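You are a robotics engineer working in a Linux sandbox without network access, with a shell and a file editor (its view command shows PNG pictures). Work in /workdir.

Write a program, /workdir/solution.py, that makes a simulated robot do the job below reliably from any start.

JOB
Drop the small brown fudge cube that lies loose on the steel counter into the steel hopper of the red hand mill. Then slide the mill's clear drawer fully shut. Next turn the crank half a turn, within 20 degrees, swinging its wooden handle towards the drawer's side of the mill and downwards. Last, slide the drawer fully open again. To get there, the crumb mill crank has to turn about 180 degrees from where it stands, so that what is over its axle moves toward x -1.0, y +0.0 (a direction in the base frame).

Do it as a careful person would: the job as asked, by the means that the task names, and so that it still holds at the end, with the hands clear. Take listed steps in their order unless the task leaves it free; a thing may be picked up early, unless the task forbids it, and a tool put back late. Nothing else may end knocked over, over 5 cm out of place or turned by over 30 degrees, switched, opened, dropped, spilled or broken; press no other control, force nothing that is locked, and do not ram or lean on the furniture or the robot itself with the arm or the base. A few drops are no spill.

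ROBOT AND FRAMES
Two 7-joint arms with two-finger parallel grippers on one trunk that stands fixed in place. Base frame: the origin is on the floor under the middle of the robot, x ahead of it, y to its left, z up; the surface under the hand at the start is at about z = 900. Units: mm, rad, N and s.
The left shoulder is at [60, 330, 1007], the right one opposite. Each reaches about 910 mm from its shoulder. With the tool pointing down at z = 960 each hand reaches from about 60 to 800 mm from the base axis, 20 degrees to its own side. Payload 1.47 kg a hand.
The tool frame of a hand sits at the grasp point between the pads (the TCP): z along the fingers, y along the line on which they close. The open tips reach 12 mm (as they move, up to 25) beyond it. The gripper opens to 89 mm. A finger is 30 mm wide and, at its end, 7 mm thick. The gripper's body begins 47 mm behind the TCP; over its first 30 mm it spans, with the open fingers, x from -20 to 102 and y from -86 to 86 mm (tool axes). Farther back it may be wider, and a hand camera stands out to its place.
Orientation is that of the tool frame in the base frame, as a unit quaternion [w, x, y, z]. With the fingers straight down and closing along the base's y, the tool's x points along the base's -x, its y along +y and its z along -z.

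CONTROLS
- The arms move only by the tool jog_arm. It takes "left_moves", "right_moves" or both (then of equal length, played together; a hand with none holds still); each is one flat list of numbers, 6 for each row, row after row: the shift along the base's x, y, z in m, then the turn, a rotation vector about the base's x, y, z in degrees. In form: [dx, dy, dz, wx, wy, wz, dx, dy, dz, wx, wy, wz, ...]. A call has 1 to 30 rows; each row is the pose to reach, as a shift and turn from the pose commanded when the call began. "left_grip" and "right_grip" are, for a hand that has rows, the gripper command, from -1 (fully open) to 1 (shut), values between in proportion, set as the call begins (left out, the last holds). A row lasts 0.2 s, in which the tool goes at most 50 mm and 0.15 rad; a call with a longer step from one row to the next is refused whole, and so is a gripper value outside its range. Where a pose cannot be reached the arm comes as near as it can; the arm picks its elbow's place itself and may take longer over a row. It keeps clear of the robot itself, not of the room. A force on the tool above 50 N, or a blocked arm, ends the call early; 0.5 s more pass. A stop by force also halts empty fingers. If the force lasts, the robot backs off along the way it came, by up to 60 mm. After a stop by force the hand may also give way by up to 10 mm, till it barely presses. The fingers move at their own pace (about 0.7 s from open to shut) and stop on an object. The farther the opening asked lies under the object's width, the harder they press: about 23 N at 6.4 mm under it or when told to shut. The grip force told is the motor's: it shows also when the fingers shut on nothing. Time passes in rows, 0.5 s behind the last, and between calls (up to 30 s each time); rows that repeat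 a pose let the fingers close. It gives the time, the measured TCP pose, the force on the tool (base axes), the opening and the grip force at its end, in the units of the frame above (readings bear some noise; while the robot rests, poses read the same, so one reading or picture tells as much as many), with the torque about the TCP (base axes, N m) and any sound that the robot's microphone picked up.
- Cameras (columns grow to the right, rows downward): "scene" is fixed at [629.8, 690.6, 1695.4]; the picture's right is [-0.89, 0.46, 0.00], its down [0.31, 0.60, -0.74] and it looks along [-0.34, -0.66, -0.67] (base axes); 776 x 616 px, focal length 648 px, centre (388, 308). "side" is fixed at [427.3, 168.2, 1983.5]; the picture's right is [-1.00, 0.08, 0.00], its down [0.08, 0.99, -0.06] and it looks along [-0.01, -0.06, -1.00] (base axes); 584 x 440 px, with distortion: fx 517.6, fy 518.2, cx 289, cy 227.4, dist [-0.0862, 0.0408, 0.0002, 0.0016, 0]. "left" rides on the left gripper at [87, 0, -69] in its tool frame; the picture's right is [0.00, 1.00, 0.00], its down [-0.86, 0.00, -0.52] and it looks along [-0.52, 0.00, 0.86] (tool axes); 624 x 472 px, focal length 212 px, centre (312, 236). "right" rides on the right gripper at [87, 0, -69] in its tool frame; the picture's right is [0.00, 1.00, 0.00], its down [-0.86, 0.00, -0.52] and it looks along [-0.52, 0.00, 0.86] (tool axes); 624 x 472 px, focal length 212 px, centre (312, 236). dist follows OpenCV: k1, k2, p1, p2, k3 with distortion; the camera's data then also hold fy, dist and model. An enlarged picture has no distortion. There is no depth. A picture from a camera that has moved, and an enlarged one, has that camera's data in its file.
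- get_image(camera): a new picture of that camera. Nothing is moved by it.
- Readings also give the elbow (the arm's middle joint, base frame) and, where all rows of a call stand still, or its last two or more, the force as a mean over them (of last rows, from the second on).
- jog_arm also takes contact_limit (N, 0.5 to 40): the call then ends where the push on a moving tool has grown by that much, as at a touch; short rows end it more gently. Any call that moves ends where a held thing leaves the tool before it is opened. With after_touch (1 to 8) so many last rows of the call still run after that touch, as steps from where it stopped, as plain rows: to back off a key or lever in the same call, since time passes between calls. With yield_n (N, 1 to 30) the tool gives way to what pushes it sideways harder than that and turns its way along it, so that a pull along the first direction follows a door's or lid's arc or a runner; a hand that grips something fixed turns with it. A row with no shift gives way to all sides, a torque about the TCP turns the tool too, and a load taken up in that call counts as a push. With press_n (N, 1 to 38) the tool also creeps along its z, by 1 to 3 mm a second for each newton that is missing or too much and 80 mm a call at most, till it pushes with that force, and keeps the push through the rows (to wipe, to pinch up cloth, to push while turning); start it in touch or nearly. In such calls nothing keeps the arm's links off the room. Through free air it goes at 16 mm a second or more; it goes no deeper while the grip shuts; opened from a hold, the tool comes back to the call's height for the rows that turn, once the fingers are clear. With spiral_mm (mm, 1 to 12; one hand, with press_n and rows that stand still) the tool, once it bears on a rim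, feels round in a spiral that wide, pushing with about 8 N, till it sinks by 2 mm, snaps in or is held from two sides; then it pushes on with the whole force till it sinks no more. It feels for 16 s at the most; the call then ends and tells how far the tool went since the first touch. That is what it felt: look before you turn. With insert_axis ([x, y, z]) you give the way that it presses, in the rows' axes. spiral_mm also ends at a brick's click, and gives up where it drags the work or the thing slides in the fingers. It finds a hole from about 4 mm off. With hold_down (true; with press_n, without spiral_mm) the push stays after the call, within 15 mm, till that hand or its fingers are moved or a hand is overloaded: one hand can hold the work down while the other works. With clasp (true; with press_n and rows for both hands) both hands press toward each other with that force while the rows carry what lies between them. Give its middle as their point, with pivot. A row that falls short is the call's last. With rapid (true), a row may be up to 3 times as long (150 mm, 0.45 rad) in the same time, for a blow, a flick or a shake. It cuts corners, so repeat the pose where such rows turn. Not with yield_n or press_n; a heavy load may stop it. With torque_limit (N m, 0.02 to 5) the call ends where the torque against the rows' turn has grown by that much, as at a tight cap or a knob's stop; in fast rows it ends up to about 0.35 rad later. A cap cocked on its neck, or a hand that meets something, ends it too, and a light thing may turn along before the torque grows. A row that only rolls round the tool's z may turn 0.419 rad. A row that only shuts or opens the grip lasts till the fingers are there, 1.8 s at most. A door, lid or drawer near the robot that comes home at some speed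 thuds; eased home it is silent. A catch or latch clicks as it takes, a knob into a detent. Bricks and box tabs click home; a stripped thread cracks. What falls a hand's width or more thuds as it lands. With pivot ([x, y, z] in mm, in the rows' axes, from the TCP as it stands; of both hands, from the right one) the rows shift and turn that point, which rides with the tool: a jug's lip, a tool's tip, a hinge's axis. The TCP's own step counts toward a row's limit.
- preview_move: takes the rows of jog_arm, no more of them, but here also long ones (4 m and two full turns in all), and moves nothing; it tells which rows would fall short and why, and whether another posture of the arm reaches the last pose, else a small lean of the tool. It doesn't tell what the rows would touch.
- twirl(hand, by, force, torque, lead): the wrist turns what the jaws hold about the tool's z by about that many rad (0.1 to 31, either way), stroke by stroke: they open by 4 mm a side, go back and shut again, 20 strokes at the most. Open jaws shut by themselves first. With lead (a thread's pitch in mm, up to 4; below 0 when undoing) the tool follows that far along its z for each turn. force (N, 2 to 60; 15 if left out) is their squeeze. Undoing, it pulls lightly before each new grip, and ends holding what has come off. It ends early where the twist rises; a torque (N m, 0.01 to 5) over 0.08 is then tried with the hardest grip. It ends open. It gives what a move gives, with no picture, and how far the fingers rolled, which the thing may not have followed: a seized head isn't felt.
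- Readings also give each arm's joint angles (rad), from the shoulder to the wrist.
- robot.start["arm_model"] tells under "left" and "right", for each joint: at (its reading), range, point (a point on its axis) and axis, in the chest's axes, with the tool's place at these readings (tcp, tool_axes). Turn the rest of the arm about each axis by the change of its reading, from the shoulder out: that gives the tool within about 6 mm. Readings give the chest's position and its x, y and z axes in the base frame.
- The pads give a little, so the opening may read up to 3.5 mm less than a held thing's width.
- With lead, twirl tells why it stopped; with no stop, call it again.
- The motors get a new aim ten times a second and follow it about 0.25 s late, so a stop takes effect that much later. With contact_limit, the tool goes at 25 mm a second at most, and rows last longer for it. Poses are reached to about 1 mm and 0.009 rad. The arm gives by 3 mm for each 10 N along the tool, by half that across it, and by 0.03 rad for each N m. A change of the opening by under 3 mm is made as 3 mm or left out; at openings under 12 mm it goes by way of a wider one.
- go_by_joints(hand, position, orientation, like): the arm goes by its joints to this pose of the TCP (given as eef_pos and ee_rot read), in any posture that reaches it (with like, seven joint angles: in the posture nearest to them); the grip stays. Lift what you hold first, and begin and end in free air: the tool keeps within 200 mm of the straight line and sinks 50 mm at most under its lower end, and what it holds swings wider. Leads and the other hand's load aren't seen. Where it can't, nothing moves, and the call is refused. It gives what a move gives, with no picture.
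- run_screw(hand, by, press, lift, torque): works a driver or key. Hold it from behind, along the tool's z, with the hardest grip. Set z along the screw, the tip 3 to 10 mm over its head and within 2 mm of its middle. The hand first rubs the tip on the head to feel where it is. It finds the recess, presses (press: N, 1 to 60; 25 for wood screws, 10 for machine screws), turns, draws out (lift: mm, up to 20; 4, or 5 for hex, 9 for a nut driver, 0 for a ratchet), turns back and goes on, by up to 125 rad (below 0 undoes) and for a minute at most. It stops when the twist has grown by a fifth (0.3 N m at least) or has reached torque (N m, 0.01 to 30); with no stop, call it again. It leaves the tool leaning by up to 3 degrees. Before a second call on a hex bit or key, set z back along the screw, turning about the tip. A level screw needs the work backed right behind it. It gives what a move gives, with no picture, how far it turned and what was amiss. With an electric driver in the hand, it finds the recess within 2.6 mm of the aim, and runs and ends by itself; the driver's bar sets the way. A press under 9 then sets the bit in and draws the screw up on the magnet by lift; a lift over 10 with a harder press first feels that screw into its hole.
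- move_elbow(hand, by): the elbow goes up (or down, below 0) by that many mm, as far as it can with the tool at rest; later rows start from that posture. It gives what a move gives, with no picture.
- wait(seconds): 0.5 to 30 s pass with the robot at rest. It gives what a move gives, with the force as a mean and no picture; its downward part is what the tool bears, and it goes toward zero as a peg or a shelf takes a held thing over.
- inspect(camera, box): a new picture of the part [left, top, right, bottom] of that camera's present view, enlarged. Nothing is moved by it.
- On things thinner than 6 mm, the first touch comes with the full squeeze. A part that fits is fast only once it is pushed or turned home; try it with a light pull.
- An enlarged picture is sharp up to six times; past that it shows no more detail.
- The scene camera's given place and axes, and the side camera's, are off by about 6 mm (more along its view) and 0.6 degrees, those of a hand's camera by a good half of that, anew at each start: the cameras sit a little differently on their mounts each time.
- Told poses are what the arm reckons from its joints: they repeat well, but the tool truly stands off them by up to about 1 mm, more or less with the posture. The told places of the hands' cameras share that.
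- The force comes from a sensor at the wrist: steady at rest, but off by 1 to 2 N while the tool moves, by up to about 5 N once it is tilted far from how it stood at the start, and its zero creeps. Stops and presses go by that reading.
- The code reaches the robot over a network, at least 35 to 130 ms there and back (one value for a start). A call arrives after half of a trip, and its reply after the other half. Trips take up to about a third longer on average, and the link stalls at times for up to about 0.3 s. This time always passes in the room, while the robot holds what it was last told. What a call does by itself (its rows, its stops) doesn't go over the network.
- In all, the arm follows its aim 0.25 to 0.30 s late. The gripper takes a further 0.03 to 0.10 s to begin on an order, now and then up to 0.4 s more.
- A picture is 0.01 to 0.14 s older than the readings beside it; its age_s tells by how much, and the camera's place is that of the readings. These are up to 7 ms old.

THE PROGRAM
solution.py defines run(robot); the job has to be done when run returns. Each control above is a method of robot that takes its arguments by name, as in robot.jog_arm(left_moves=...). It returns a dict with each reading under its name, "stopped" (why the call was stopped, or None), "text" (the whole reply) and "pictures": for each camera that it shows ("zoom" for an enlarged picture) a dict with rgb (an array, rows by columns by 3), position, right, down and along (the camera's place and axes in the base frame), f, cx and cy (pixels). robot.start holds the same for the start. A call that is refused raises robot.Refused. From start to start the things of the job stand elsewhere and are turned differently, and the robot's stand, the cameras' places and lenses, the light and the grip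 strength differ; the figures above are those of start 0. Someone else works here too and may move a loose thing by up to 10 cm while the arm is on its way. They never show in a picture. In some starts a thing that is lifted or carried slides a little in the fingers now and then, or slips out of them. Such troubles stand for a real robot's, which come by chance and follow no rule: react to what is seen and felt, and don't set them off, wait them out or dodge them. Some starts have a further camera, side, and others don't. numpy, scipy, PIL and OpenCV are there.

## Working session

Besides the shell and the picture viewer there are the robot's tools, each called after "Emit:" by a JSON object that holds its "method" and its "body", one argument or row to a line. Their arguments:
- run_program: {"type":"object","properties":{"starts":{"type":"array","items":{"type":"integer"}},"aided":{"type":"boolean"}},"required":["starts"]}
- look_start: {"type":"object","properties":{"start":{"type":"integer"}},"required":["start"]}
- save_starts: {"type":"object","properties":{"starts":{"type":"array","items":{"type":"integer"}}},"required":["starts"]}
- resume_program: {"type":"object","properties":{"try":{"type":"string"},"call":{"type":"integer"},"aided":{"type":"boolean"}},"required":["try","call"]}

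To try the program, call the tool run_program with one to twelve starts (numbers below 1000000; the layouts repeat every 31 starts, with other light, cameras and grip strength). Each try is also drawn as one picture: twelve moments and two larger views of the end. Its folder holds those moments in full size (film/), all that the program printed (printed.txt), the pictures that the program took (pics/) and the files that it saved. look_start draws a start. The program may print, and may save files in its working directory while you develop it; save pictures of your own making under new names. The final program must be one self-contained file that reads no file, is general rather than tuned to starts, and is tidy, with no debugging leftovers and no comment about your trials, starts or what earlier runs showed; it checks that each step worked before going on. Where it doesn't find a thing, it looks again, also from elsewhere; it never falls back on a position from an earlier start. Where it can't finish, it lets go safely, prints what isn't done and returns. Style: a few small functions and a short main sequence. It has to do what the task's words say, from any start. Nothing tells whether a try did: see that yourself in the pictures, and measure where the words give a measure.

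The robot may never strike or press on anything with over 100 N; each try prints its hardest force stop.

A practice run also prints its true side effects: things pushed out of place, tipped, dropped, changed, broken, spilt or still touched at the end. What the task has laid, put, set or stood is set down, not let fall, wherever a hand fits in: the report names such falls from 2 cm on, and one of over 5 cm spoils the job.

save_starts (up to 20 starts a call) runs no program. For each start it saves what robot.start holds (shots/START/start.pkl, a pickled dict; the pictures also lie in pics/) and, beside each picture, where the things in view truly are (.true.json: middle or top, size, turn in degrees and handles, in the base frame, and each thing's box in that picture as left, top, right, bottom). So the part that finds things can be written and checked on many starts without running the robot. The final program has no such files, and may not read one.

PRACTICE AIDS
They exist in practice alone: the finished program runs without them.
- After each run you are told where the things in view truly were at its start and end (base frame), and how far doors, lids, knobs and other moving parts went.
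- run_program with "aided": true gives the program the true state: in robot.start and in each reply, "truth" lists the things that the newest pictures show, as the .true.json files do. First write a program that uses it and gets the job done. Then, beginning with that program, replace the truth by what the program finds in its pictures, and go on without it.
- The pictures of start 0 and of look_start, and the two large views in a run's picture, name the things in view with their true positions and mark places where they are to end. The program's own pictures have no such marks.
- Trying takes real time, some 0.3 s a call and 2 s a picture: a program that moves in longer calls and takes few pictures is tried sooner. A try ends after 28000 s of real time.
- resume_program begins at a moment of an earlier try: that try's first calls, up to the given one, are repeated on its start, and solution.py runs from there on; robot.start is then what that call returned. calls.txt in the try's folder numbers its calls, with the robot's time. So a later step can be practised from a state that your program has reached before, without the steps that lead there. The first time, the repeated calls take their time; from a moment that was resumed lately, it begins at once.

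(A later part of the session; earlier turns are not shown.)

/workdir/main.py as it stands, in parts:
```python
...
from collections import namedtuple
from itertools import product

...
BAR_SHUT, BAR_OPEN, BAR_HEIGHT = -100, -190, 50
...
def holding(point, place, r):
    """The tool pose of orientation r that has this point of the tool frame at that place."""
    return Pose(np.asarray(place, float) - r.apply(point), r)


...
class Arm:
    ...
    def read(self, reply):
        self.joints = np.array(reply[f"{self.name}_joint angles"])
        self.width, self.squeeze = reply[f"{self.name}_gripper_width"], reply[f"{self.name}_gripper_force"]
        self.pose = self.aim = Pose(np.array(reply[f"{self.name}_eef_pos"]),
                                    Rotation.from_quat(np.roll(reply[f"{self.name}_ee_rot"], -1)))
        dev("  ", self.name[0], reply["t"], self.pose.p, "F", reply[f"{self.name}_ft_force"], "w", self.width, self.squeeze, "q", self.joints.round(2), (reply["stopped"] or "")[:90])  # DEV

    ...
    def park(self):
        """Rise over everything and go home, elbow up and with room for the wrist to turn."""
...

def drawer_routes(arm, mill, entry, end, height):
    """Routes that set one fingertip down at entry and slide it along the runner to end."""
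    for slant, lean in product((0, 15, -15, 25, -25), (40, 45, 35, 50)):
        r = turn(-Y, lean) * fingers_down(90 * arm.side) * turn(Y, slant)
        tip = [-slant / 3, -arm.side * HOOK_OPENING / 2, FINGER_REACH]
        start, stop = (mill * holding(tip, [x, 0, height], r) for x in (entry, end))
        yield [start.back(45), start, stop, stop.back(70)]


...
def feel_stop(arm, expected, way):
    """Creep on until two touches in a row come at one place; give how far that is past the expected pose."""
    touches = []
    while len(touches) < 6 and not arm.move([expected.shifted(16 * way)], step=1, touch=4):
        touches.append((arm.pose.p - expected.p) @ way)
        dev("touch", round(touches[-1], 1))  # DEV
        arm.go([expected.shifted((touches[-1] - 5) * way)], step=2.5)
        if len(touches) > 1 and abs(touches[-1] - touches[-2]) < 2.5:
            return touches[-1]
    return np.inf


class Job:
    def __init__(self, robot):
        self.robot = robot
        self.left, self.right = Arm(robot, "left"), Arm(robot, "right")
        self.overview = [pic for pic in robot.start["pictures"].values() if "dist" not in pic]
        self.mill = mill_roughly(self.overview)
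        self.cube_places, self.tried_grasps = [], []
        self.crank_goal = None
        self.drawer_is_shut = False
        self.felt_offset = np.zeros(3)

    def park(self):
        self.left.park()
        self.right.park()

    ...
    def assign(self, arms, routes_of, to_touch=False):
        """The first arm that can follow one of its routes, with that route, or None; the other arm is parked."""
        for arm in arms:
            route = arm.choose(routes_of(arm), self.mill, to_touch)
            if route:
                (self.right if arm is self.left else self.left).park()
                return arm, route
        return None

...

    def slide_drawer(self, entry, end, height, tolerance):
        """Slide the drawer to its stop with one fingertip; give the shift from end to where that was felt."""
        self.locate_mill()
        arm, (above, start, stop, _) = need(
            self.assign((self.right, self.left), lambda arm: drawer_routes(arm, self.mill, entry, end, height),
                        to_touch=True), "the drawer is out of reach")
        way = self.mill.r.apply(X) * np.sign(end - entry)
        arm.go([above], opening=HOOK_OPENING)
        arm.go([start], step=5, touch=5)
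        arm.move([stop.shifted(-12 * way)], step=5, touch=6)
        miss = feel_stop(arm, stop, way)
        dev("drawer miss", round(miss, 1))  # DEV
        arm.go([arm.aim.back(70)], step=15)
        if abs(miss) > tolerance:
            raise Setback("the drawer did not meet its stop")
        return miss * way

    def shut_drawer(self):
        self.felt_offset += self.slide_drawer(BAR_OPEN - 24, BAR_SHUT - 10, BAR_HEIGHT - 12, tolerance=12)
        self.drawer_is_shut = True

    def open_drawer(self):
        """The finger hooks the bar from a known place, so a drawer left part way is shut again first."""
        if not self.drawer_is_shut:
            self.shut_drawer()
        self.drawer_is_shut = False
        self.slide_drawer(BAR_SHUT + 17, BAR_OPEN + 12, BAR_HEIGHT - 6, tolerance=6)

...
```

View /workdir/v/a.png

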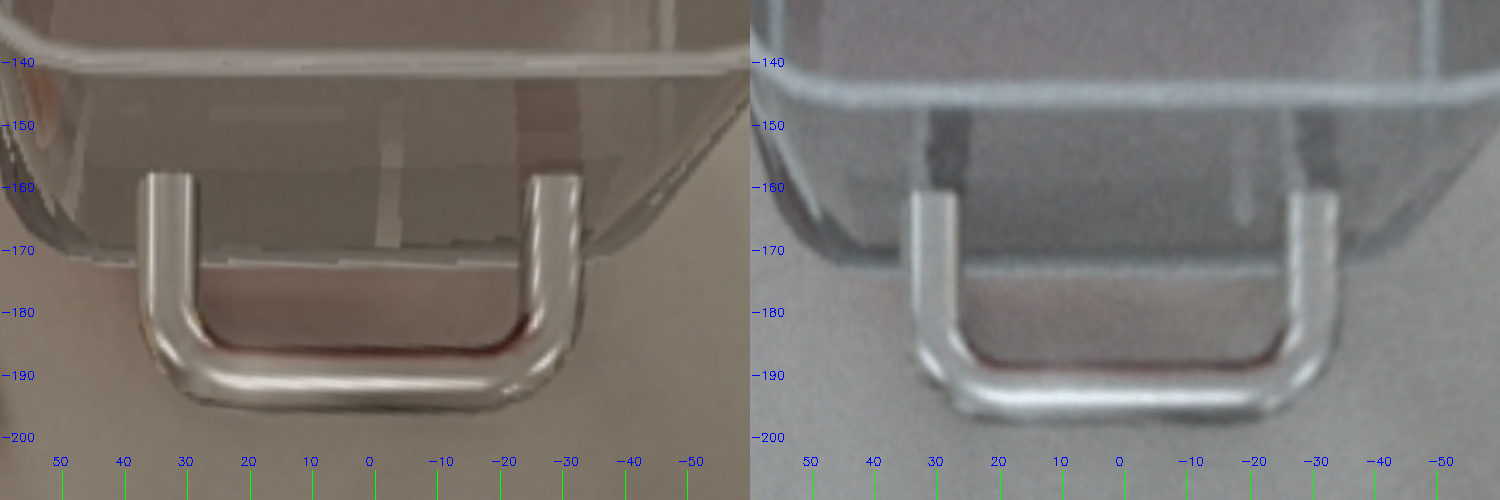

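```bash
cd /workdir && grep -B3 'out of reach' runs/035_start177/log.txt | grep '^  ' | cut -c1-130; grep -B3 'out of reach' runs/035_start115/log.txt | grep '^  ' | cut -c1-130; grep -B3 '^grasp' runs/035_start177/log.txt | grep '^  '| cut -c1-130;  grep -B3 '^drag' runs/035_start{177,53,115}/log.txt | grep '   l'| cut -c1-160; grep -B12 'no way into' runs/035_start84/log.txt | cut -c1-150
```

```text
   r 46.2 [ 299.9 -330.9 1300. ] F [-0.1, 0.1, -0.1] w 88.8 0.1 q [ 0.02 -0.45 -0.01  1.44 -0.    2.15 -1.56] 
   l 50.1 [ 696.5  257.6 1192.1] F [-0.1, -0.1, -0.3] w 0.0 22.7 q [ 0.08  0.62  0.06  0.58 -0.01  1.68 -1.66] 
   r 72.5 [ 299.7 -329.8 1300. ] F [-0.1, 0.2, -0.6] w 88.8 0.0 q [ 0.02 -0.45 -0.01  1.44 -0.    2.15 -1.56] 
   l 75.8 [ 696.1  256.3 1190.7] F [-0.1, 0.6, 0.7] w 0.0 22.9 q [ 0.08  0.61  0.05  0.6  -0.01  1.68 -1.66] 
   r 99.1 [ 300.3 -330.1 1300. ] F [0.2, 0.4, -0.4] w 88.8 0.0 q [ 0.02 -0.45 -0.01  1.44 -0.01  2.15 -1.56] 
   l 102.1 [ 696.   255.8 1191.1] F [-0.8, -0.1, 0.5] w 0.0 22.5 q [ 0.08  0.6   0.05  0.62 -0.    1.66 -1.66] 
   r 124.8 [ 300.4 -330.4 1300. ] F [0.1, 0.2, 0.0] w 88.8 0.0 q [ 0.02 -0.45 -0.01  1.44 -0.    2.15 -1.56] 
   l 128.7 [ 695.9  257.8 1191.2] F [-0.2, -0.2, -0.4] w 0.0 22.2 q [ 0.08  0.62  0.04  0.59 -0.    1.68 -1.66] 
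   r 151.8 [ 300.1 -330.  1299.5] F [-0.4, -0.2, -0.3] w 88.8 0.0 q [ 0.02 -0.45 -0.01  1.44 -0.    2.15 -1.56] 
   l 154.9 [ 697.3  256.8 1189. ] F [0.2, -0.2, -0.7] w 0.0 22.5 q [ 0.09  0.63  0.04  0.58  0.    1.69 -1.66] 
   r 177.1 [ 300.  -330.3 1300.4] F [-0.1, 0.2, 0.0] w 88.8 0.0 q [ 0.02 -0.45 -0.01  1.44 -0.    2.15 -1.57] 
   l 180.9 [ 696.9  257.1 1190.7] F [-0.3, -0.1, -0.1] w 0.0 23.2 q [ 0.09  0.63  0.04  0.56  0.    1.7  -1.66] 
   r 11.8 [ 300.1 -330.3 1300.6] F [-0.4, 0.1, 0.3] w 88.8 0.0 q [ 0.02 -0.45 -0.01  1.43 -0.    2.15 -1.56] 
   l 15.2 [ 689.6  211.2 1189.1] F [-0.7, 0.3, -0.6] w 88.8 0.0 q [ 0.14  0.6   0.08  0.63 -0.02  1.66 -1.66] 
   r 203.0 [ 299.9 -330.2 1300. ] F [-0.2, -0.3, -0.1] w 88.8 0.0 q [ 0.02 -0.45 -0.01  1.44 -0.    2.15 -1.57] 
   l 206.8 [ 695.3  258.4 1191.3] F [-0.3, -0.1, 0.0] w 0.0 22.7 q [ 0.09  0.58  0.04  0.64  0.    1.65 -1.66] 
runs/035_start177/log.txt-   l 13.8 [ 657.3  210.7 1191.8] F [-0.2, 0.2, -0.2] w 88.8 0.1 q [ 0.11  0.37  0.13  0.99 -0.03  1.52 -0.93] 
runs/035_start53/log.txt-   l 13.2 [ 682.5  212.9 1194.3] F [-0.3, -0.1, 0.7] w 88.8 0.0 q [ 0.14  0.55  0.07  0.7  -0.02  1.64 -1.66] 
runs/035_start53/log.txt-   l 49.4 [ 676.6  254.4 1195.4] F [-0.1, 0.4, -0.1] w 0.0 16.9 q [ 0.09  0.45  0.04  0.84  0.01  1.58 -1.67] 
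runs/035_start115/log.txt-   l 41.3 [ 689.1  211.2 1190.8] F [0.2, 0.0, -0.2] w 88.8 0.2 q [ 0.14  0.59  0.08  0.64 -0.02  1.65 -1.66] 
mill [[0.36, 579.41, 119.07, 898.91, 0.26]]
cubes [(0.86, [693.0, 20.0, 908.0], 60, 22), (0.2, [945.0, 61.0, 911.0], 144, 16), (0.2, [799.0, 180.0, 908.0], 16, 22)]
cubes [(0.5, [799.0, 193.0, 911.0], 160, 16)]
cubes []
   r 146.6 [ 305.7   61.1 1189. ] F [-0.4, -0.3, -0.5] w 0.0 22.2 q [-0.11 -0.51  1.    1.76  0.02  1.33 -0.67] 
   r 148.5 [ 299.8 -329.9 1300.5] F [-0.5, 0.1, 0.0] w 0.0 22.4 q [ 0.02 -0.45 -0.01  1.44 -0.    2.15 -1.57] 
   l 152.5 [ 696.2   87.8 1194.3] F [-0.3, 0.0, 0.0] w 0.0 19.5 q [ 0.22  0.39  0.19  1.08 -0.03  1.15 -1.65] 
cubes [(0.94, [695.0, 23.0, 908.0], 48, 22), (0.67, [1012.0, 195.0, 908.0], 56, 22), (0.59, [1008.0, 61.0, 911.0], 4, 16)]
   l 155.7 [ 299.9  331.3 1301.4] F [-0.1, 0.2, 0.1] w 0.0 19.5 q [ 0.02 -0.44 -0.01  1.43 -0.01  2.15 -1.57] 
grasp right [696.7  18.1 934.6] [ 0.16  0.64 -0.75] [0.44 0.64 0.63]
   r 161.3 [683.9 -36.6 997.9] F [-0.3, -0.1, -0.1] w 38.0 0.0 q [ 0.13  0.5   0.2   1.49  0.68  0.88 -1.13] 
cubes [(0.94, [691.0, 25.0, 908.0], 52, 22), (0.33, [802.0, 188.0, 911.0], 88, 16), (0.19, [800.0, 120.0, 911.0], 56, 16)]
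!! feed_hopper: there is no way into the hopper
```

```bash
cd /workdir && python - <<'E'
s=open('main.py').read()
def rep(a,b):
    global s
    assert s.count(a)==1,(s.count(a),a)
    s=s.replace(a,b)
rep('from itertools import product','from itertools import cycle, product')
rep('''        """The first arm that can follow one of its routes, with that route, or None; the other arm is parked."""
''','''        """The first arm that can follow one of its routes, with that route, or None; the other arm is parked."""
        for arm in (self.left, self.right):
            if arm.joints[3] < 0.9:  # a nearly straight arm has too little play to begin a route
                arm.park()
''')
rep('''def drawer_routes(arm, mill, entry, end, height):
    """Routes that set one fingertip down at entry and slide it along the runner to end."""''',
'''def drawer_routes(arm, mill, entry, end, y, z):
    """Routes that set one fingertip down at x = entry and slide it along the runner to x = end."""''')
rep('holding(tip, [x, 0, height], r)','holding(tip, [x, y, z], r)')
rep('def slide_drawer(self, entry, end, height, tolerance):','def slide_drawer(self, entry, end, y, z, tolerance):')
rep('drawer_routes(arm, self.mill, entry, end, height)','drawer_routes(arm, self.mill, entry, end, y, z)')
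rep('BAR_SHUT - 10, BAR_HEIGHT - 12','BAR_SHUT - 10, 0, BAR_HEIGHT - 12')
rep('BAR_OPEN + 12, BAR_HEIGHT - 6','BAR_OPEN + 12, next(self.sidesteps), BAR_HEIGHT - 6')
rep('''        self.felt_offset = np.zeros(3)
''','''        self.felt_offset = np.zeros(3)
        self.sidesteps = cycle((0, 7, -7))
''')
rep('''        """The finger hooks the bar from a known place, so a drawer left part way is shut again first."""
''','''        """Hook a finger behind the bar, a little to one side if that has failed before.

        The bar must be at a known place for that, so a drawer left part way is shut again first.
        """
''')
open('main.py','w').write(s)
E
awk 'length>118' main.py | grep -v '# DEV'; tail -9 runs/035_start52/calls.txt
cat > solution.py <<'E'
import numpy as np
def drawer(robot, tag):
    r = robot.get_image(camera="scene")
    t = r["truth"]; t = t["things"] if isinstance(t, dict) else t
    print(tag, r["right_eef_pos"], r["right_ft_force"], [x["now"] for x in t if "mill drawer" in x["name"]])
def run(robot):
    drawer(robot, "after touch")
    for k in range(6):
        robot.jog_arm(right_moves=[0.001, 0, -0.00028, 0, 0, 0])
        drawer(robot, f"back {k+1}")
    for k in range(6):
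        robot.jog_arm(right_moves=[-0.00257, 0, 0.00306, 0, 0, 0])
        drawer(robot, f"out {4*k+4}")
E
```

```text
67 144.0 s jog_arm
68 148.0 s jog_arm
69 151.7 s jog_arm
70 153.0 s jog_arm
71 155.0 s jog_arm
72 156.3 s jog_arm
73 158.0 s jog_arm
74 161.2 s jog_arm
75 163.9 s go_by_joints
```

Emit:
{"method": "resume_program", "body": {
  "try": "035_start52",
  "call": 71,
  "aided": true
}}

```text
start 52: the program crashed; ended at 155 s after 1 calls; force stops 0; side effects: crumb mill drawer is still touched; picture: runs/036_start52/film.png
truly, at the start (base frame, mm): fudge piece middle [460.0, 318.0, 908.0], turned 93.0 degrees; crumb mill hopper top [530.0, 20.0, 1065.0], turned -90.0 degrees; crumb mill drawer middle [426.0, 20.0, 939.0], slid to 90.0 (shut 0.0, open 90.0); crumb mill crank middle [530.0, 6.0, 1036.0], turned to 0.0 degrees (shut 0.0, open 360.0); crumb mill middle [530.0, 20.0, 1017.0], turned -90.0 degrees
truly, at the end (base frame, mm): fudge piece middle [516.0, 29.0, 1070.0], turned 90.0 degrees; crumb mill hopper top [530.0, 20.0, 1065.0], turned -90.0 degrees; crumb mill drawer middle [426.0, 20.0, 939.0], slid to 90.0 (shut 0.0, open 90.0); crumb mill crank middle [530.0, 6.0, 1024.0], turned to 179.3 degrees (shut 0.0, open 360.0); crumb mill middle [530.0, 20.0, 1017.0], turned -90.0 degrees; induction plate heat dial middle [489.0, 340.0, 937.0], turned to 210.0 degrees (shut 210.0, open 0.0); juice beaker middle [428.0, -350.0, 937.0], turned 180.0 degrees; cookie middle [751.0, 32.0, 909.0], turned 180.0 degrees; cookie middle [751.0, -36.0, 909.0], turned 180.0 degrees; cookie middle [751.0, 100.0, 909.0], turned 180.0 degrees
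truly, parts that move: crumb mill drawer slides from 0 (shut) to 90 (open) mm: 90 at the start, -0 to 90 on the way, 90 at the end; crumb mill crank turns from 0 (shut) to 360 (open) degrees: 0 at the start, 0 to 179.3 on the way, 179.3 at the end; induction plate heat dial turns from 210 (shut) to 0 (open) degrees: 210 at the start, 210 to 210 on the way, 210 at the end; citrus press lever turns from 80 (shut) to 0 (open) degrees: 80 at the start, 80 to 80 on the way, 80 at the end; sugar cupboard door turns from 0 (shut) to 110 (open) degrees: 0 at the start, 0 to 0 on the way, 0 at the end; whisk drawer slides from 0 (shut) to 595 (open) mm: 0 at the start, 0 to 0 on the way, 0 at the end
Traceback (most recent call last):
  File "solution.py", line 7, in run
    drawer(robot, "after touch")
    ~~~~~~^^^^^^^^^^^^^^^^^^^^^^
  File "solution.py", line 5, in drawer
    print(tag, r["right_eef_pos"], r["right_ft_force"], [x["now"] for x in t if "mill drawer" in x["name"]])
               ~^^^^^^^^^^^^^^^^^
KeyError: 'right_eef_pos'
```

```bash
cd /workdir && cat > solution.py <<'E'
def drawer(robot, tag, m):
    r = robot.get_image(camera="scene")
    t = r["truth"]; t = t["things"] if isinstance(t, dict) else t
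    print(tag, m["right_eef_pos"], m["right_ft_force"], [x["now"] for x in t if "mill drawer" in x["name"]])
def run(robot):
    drawer(robot, "after touch", robot.start)
    for k in range(4):
        drawer(robot, f"back {k+1}", robot.jog_arm(right_moves=[0.002, 0, -0.00056, 0, 0, 0]))
    for k in range(5):
        drawer(robot, f"out {5*k+5}", robot.jog_arm(right_moves=[-0.0032, 0, 0.0038, 0, 0, 0]))
E
```

```text
(no output)
```

Emit:
{"method": "resume_program", "body": {
  "try": "035_start52",
  "call": 71,
  "aided": true
}}

```text
start 52: the program ran to its end; ended at 165 s after 19 calls; force stops 0; side effects: none; picture: runs/037_start52/film.png
truly, at the start (base frame, mm): fudge piece middle [460.0, 318.0, 908.0], turned 93.0 degrees; crumb mill hopper top [530.0, 20.0, 1065.0], turned -90.0 degrees; crumb mill drawer middle [426.0, 20.0, 939.0], slid to 90.0 (shut 0.0, open 90.0); crumb mill crank middle [530.0, 6.0, 1036.0], turned to 0.0 degrees (shut 0.0, open 360.0); crumb mill middle [530.0, 20.0, 1017.0], turned -90.0 degrees
truly, at the end (base frame, mm): fudge piece middle [516.0, 29.0, 1070.0], turned 90.0 degrees; crumb mill hopper top [530.0, 20.0, 1065.0], turned -90.0 degrees; crumb mill drawer middle [426.0, 20.0, 939.0], slid to 90.0 (shut 0.0, open 90.0); crumb mill crank middle [530.0, 6.0, 1024.0], turned to 179.3 degrees (shut 0.0, open 360.0); crumb mill middle [530.0, 20.0, 1017.0], turned -90.0 degrees; induction plate heat dial middle [489.0, 340.0, 937.0], turned to 210.0 degrees (shut 210.0, open 0.0); juice beaker middle [428.0, -350.0, 937.0], turned 180.0 degrees; cookie middle [751.0, 32.0, 909.0], turned 180.0 degrees; cookie middle [751.0, -36.0, 909.0], turned 180.0 degrees; cookie middle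 [751.0, 100.0, 909.0], turned 180.0 degrees
truly, parts that move: crumb mill drawer slides from 0 (shut) to 90 (open) mm: 90 at the start, 90 to 90 on the way, 90 at the end; crumb mill crank turns from 0 (shut) to 360 (open) degrees: 0 at the start, 0 to 179.3 on the way, 179.3 at the end; induction plate heat dial turns from 210 (shut) to 0 (open) degrees: 210 at the start, 210 to 210 on the way, 210 at the end
after touch [327.1, 25.4, 954.7] [0.3, -0.8, 0.7] [90.0]
back 1 [329.2, 25.8, 952.8] [-0.2, -0.9, 0.7] [90.0]
back 2 [331.1, 25.9, 952.5] [-0.4, -0.6, 0.6] [90.0]
back 3 [332.8, 25.9, 951.4] [-0.3, -0.7, 0.4] [90.0]
back 4 [334.9, 25.4, 951.6] [-0.2, -0.7, 0.3] [90.0]
out 5 [331.4, 25.7, 954.6] [-0.2, -0.6, 0.3] [90.0]
out 10 [328.3, 25.9, 958.8] [-0.4, -0.7, 0.3] [90.0]
out 15 [325.7, 25.6, 962.4] [-0.3, -0.6, 0.4] [90.0]
out 20 [322.5, 25.1, 966.7] [-0.2, -0.6, 0.2] [90.0]
out 25 [318.6, 25.7, 970.6] [-0.4, -0.5, 0.3] [90.0]
```

```bash
cd /workdir && cat > solution.py <<'E'
def drawer(robot, tag, m):
    r = robot.get_image(camera="scene")
    t = r["truth"]; t = t["things"] if isinstance(t, dict) else t
    print(tag, m["right_eef_pos"], m["right_ft_force"], [x["now"] for x in t if "mill drawer" in x["name"]])
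def run(robot):
    drawer(robot, "after back-off", robot.start)
    for k in range(2):
        rows = [v for i in range(1, 8) for v in (-0.0032 * i, 0, 0.0038 * i, 0, 0, 0)]
        drawer(robot, f"out {35*k+35}", robot.jog_arm(right_moves=rows))
E
```

```text
(no output)
```

Emit:
{"method": "resume_program", "body": {
  "try": "035_start52",
  "call": 72,
  "aided": true
}}

```text
start 52: the program ran to its end; ended at 161 s after 5 calls; force stops 0; side effects: none; picture: runs/038_start52/film.png
truly, at the start (base frame, mm): fudge piece middle [460.0, 318.0, 908.0], turned 93.0 degrees; crumb mill hopper top [530.0, 20.0, 1065.0], turned -90.0 degrees; crumb mill drawer middle [426.0, 20.0, 939.0], slid to 90.0 (shut 0.0, open 90.0); crumb mill crank middle [530.0, 6.0, 1036.0], turned to 0.0 degrees (shut 0.0, open 360.0); crumb mill middle [530.0, 20.0, 1017.0], turned -90.0 degrees
truly, at the end (base frame, mm): fudge piece middle [516.0, 29.0, 1070.0], turned 90.0 degrees; crumb mill hopper top [530.0, 20.0, 1065.0], turned -90.0 degrees; crumb mill drawer middle [427.0, 20.0, 939.0], slid to 88.9 (shut 0.0, open 90.0); crumb mill crank middle [530.0, 6.0, 1024.0], turned to 179.3 degrees (shut 0.0, open 360.0); crumb mill middle [530.0, 20.0, 1017.0], turned -90.0 degrees; induction plate heat dial middle [489.0, 340.0, 937.0], turned to 210.0 degrees (shut 210.0, open 0.0); juice beaker middle [428.0, -350.0, 937.0], turned 180.0 degrees
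truly, parts that move: crumb mill drawer slides from 0 (shut) to 90 (open) mm: 90 at the start, 88.9 to 90 on the way, 88.9 at the end; crumb mill crank turns from 0 (shut) to 360 (open) degrees: 0 at the start, 0 to 179.3 on the way, 179.3 at the end; induction plate heat dial turns from 210 (shut) to 0 (open) degrees: 210 at the start, 210 to 210 on the way, 210 at the end
after back-off [332.1, 25.8, 953.3] [-0.3, -0.9, 0.4] [88.9]
out 35 [309.3, 26.0, 979.8] [-0.1, -0.6, 0.4] [88.9]
out 70 [287.5, 25.5, 1006.4] [-0.1, -0.5, 0.3] [88.9]
```

```bash
cd /workdir && tail -6 runs/035_start83/calls.txt && cat > solution.py <<'E'
def run(robot):
    robot.jog_arm(right_moves=[v for i in range(1, 8) for v in (0.005 * i / 7, 0, -0.0014 * i / 7, 0, 0, 0)])
    robot.jog_arm(right_moves=[v for i in range(1, 6) for v in (-0.009 * i, 0, 0.0107 * i, 0, 0, 0)])
E
```

```text
70 153.0 s jog_arm
71 155.1 s jog_arm
72 156.4 s jog_arm
73 158.1 s jog_arm
74 161.6 s jog_arm
75 164.4 s go_by_joints
```

Emit:
{"method": "resume_program", "body": {
  "try": "035_start52",
  "call": 71
}}

```text
start 52: the program ran to its end; ended at 159 s after 2 calls; force stops 0; side effects: none; picture: runs/039_start52/film.png
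truly, at the start (base frame, mm): fudge piece middle [460.0, 318.0, 908.0], turned 93.0 degrees; crumb mill hopper top [530.0, 20.0, 1065.0], turned -90.0 degrees; crumb mill drawer middle [426.0, 20.0, 939.0], slid to 90.0 (shut 0.0, open 90.0); crumb mill crank middle [530.0, 6.0, 1036.0], turned to 0.0 degrees (shut 0.0, open 360.0); crumb mill middle [530.0, 20.0, 1017.0], turned -90.0 degrees
truly, at the end (base frame, mm): fudge piece middle [516.0, 29.0, 1070.0], turned 90.0 degrees; crumb mill hopper top [530.0, 20.0, 1065.0], turned -90.0 degrees; crumb mill drawer middle [426.0, 20.0, 939.0], slid to 90.0 (shut 0.0, open 90.0); crumb mill crank middle [530.0, 6.0, 1024.0], turned to 179.3 degrees (shut 0.0, open 360.0); crumb mill middle [530.0, 20.0, 1017.0], turned -90.0 degrees; induction plate heat dial middle [489.0, 340.0, 937.0], turned to 210.0 degrees (shut 210.0, open 0.0); juice beaker middle [428.0, -350.0, 937.0], turned 180.0 degrees
truly, parts that move: crumb mill drawer slides from 0 (shut) to 90 (open) mm: 90 at the start, 90 to 90 on the way, 90 at the end; crumb mill crank turns from 0 (shut) to 360 (open) degrees: 0 at the start, 0 to 179.3 on the way, 179.3 at the end; induction plate heat dial turns from 210 (shut) to 0 (open) degrees: 210 at the start, 210 to 210 on the way, 210 at the end
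```

Emit:
{"method": "resume_program", "body": {
  "try": "035_start83",
  "call": 71
}}

```text
start 83: the program ran to its end; ended at 159 s after 2 calls; force stops 0; side effects: none; picture: runs/040_start83/film.png
truly, at the start (base frame, mm): fudge piece middle [460.0, 318.0, 908.0], turned 93.0 degrees; crumb mill hopper top [530.0, 20.0, 1065.0], turned -90.0 degrees; crumb mill drawer middle [426.0, 20.0, 939.0], slid to 90.0 (shut 0.0, open 90.0); crumb mill crank middle [530.0, 6.0, 1036.0], turned to 0.0 degrees (shut 0.0, open 360.0); crumb mill middle [530.0, 20.0, 1017.0], turned -90.0 degrees
truly, at the end (base frame, mm): fudge piece middle [516.0, 29.0, 1070.0], turned 90.0 degrees; crumb mill hopper top [530.0, 20.0, 1065.0], turned -90.0 degrees; crumb mill drawer middle [426.0, 20.0, 939.0], slid to 89.9 (shut 0.0, open 90.0); crumb mill crank middle [530.0, 6.0, 1024.0], turned to 177.2 degrees (shut 0.0, open 360.0); crumb mill middle [530.0, 20.0, 1017.0], turned -90.0 degrees; induction plate heat dial middle [489.0, 340.0, 937.0], turned to 210.0 degrees (shut 210.0, open 0.0); juice beaker middle [428.0, -350.0, 937.0], turned 180.0 degrees
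truly, parts that move: crumb mill drawer slides from 0 (shut) to 90 (open) mm: 90 at the start, -0 to 90 on the way, 89.9 at the end; crumb mill crank turns from 0 (shut) to 360 (open) degrees: 0 at the start, 0 to 177.2 on the way, 177.2 at the end; induction plate heat dial turns from 210 (shut) to 0 (open) degrees: 210 at the start, 210 to 210 on the way, 210 at the end; citrus press lever turns from 80 (shut) to 0 (open) degrees: 80 at the start, 80 to 80 on the way, 80 at the end; sugar cupboard door turns from 0 (shut) to 110 (open) degrees: 0 at the start, 0 to 0 on the way, 0 at the end; whisk drawer slides from 0 (shut) to 595 (open) mm: 0 at the start, 0 to 0 on the way, 0 at the end
```

```bash
cd /workdir && sed -i 's/arm.go(\[expected.shifted((touches\[-1\] - 5) \* way)\], step=2.5)/arm.go([expected.shifted((touches[-1] - 5) * way)], step=0.8)/' main.py && grep -n 'touches\[-1\] - 5' main.py && cp main.py solution.py && cp main.py main_v22.py && python -c "import solution"
```

```text
596:        arm.go([expected.shifted((touches[-1] - 5) * way)], step=0.8)
```

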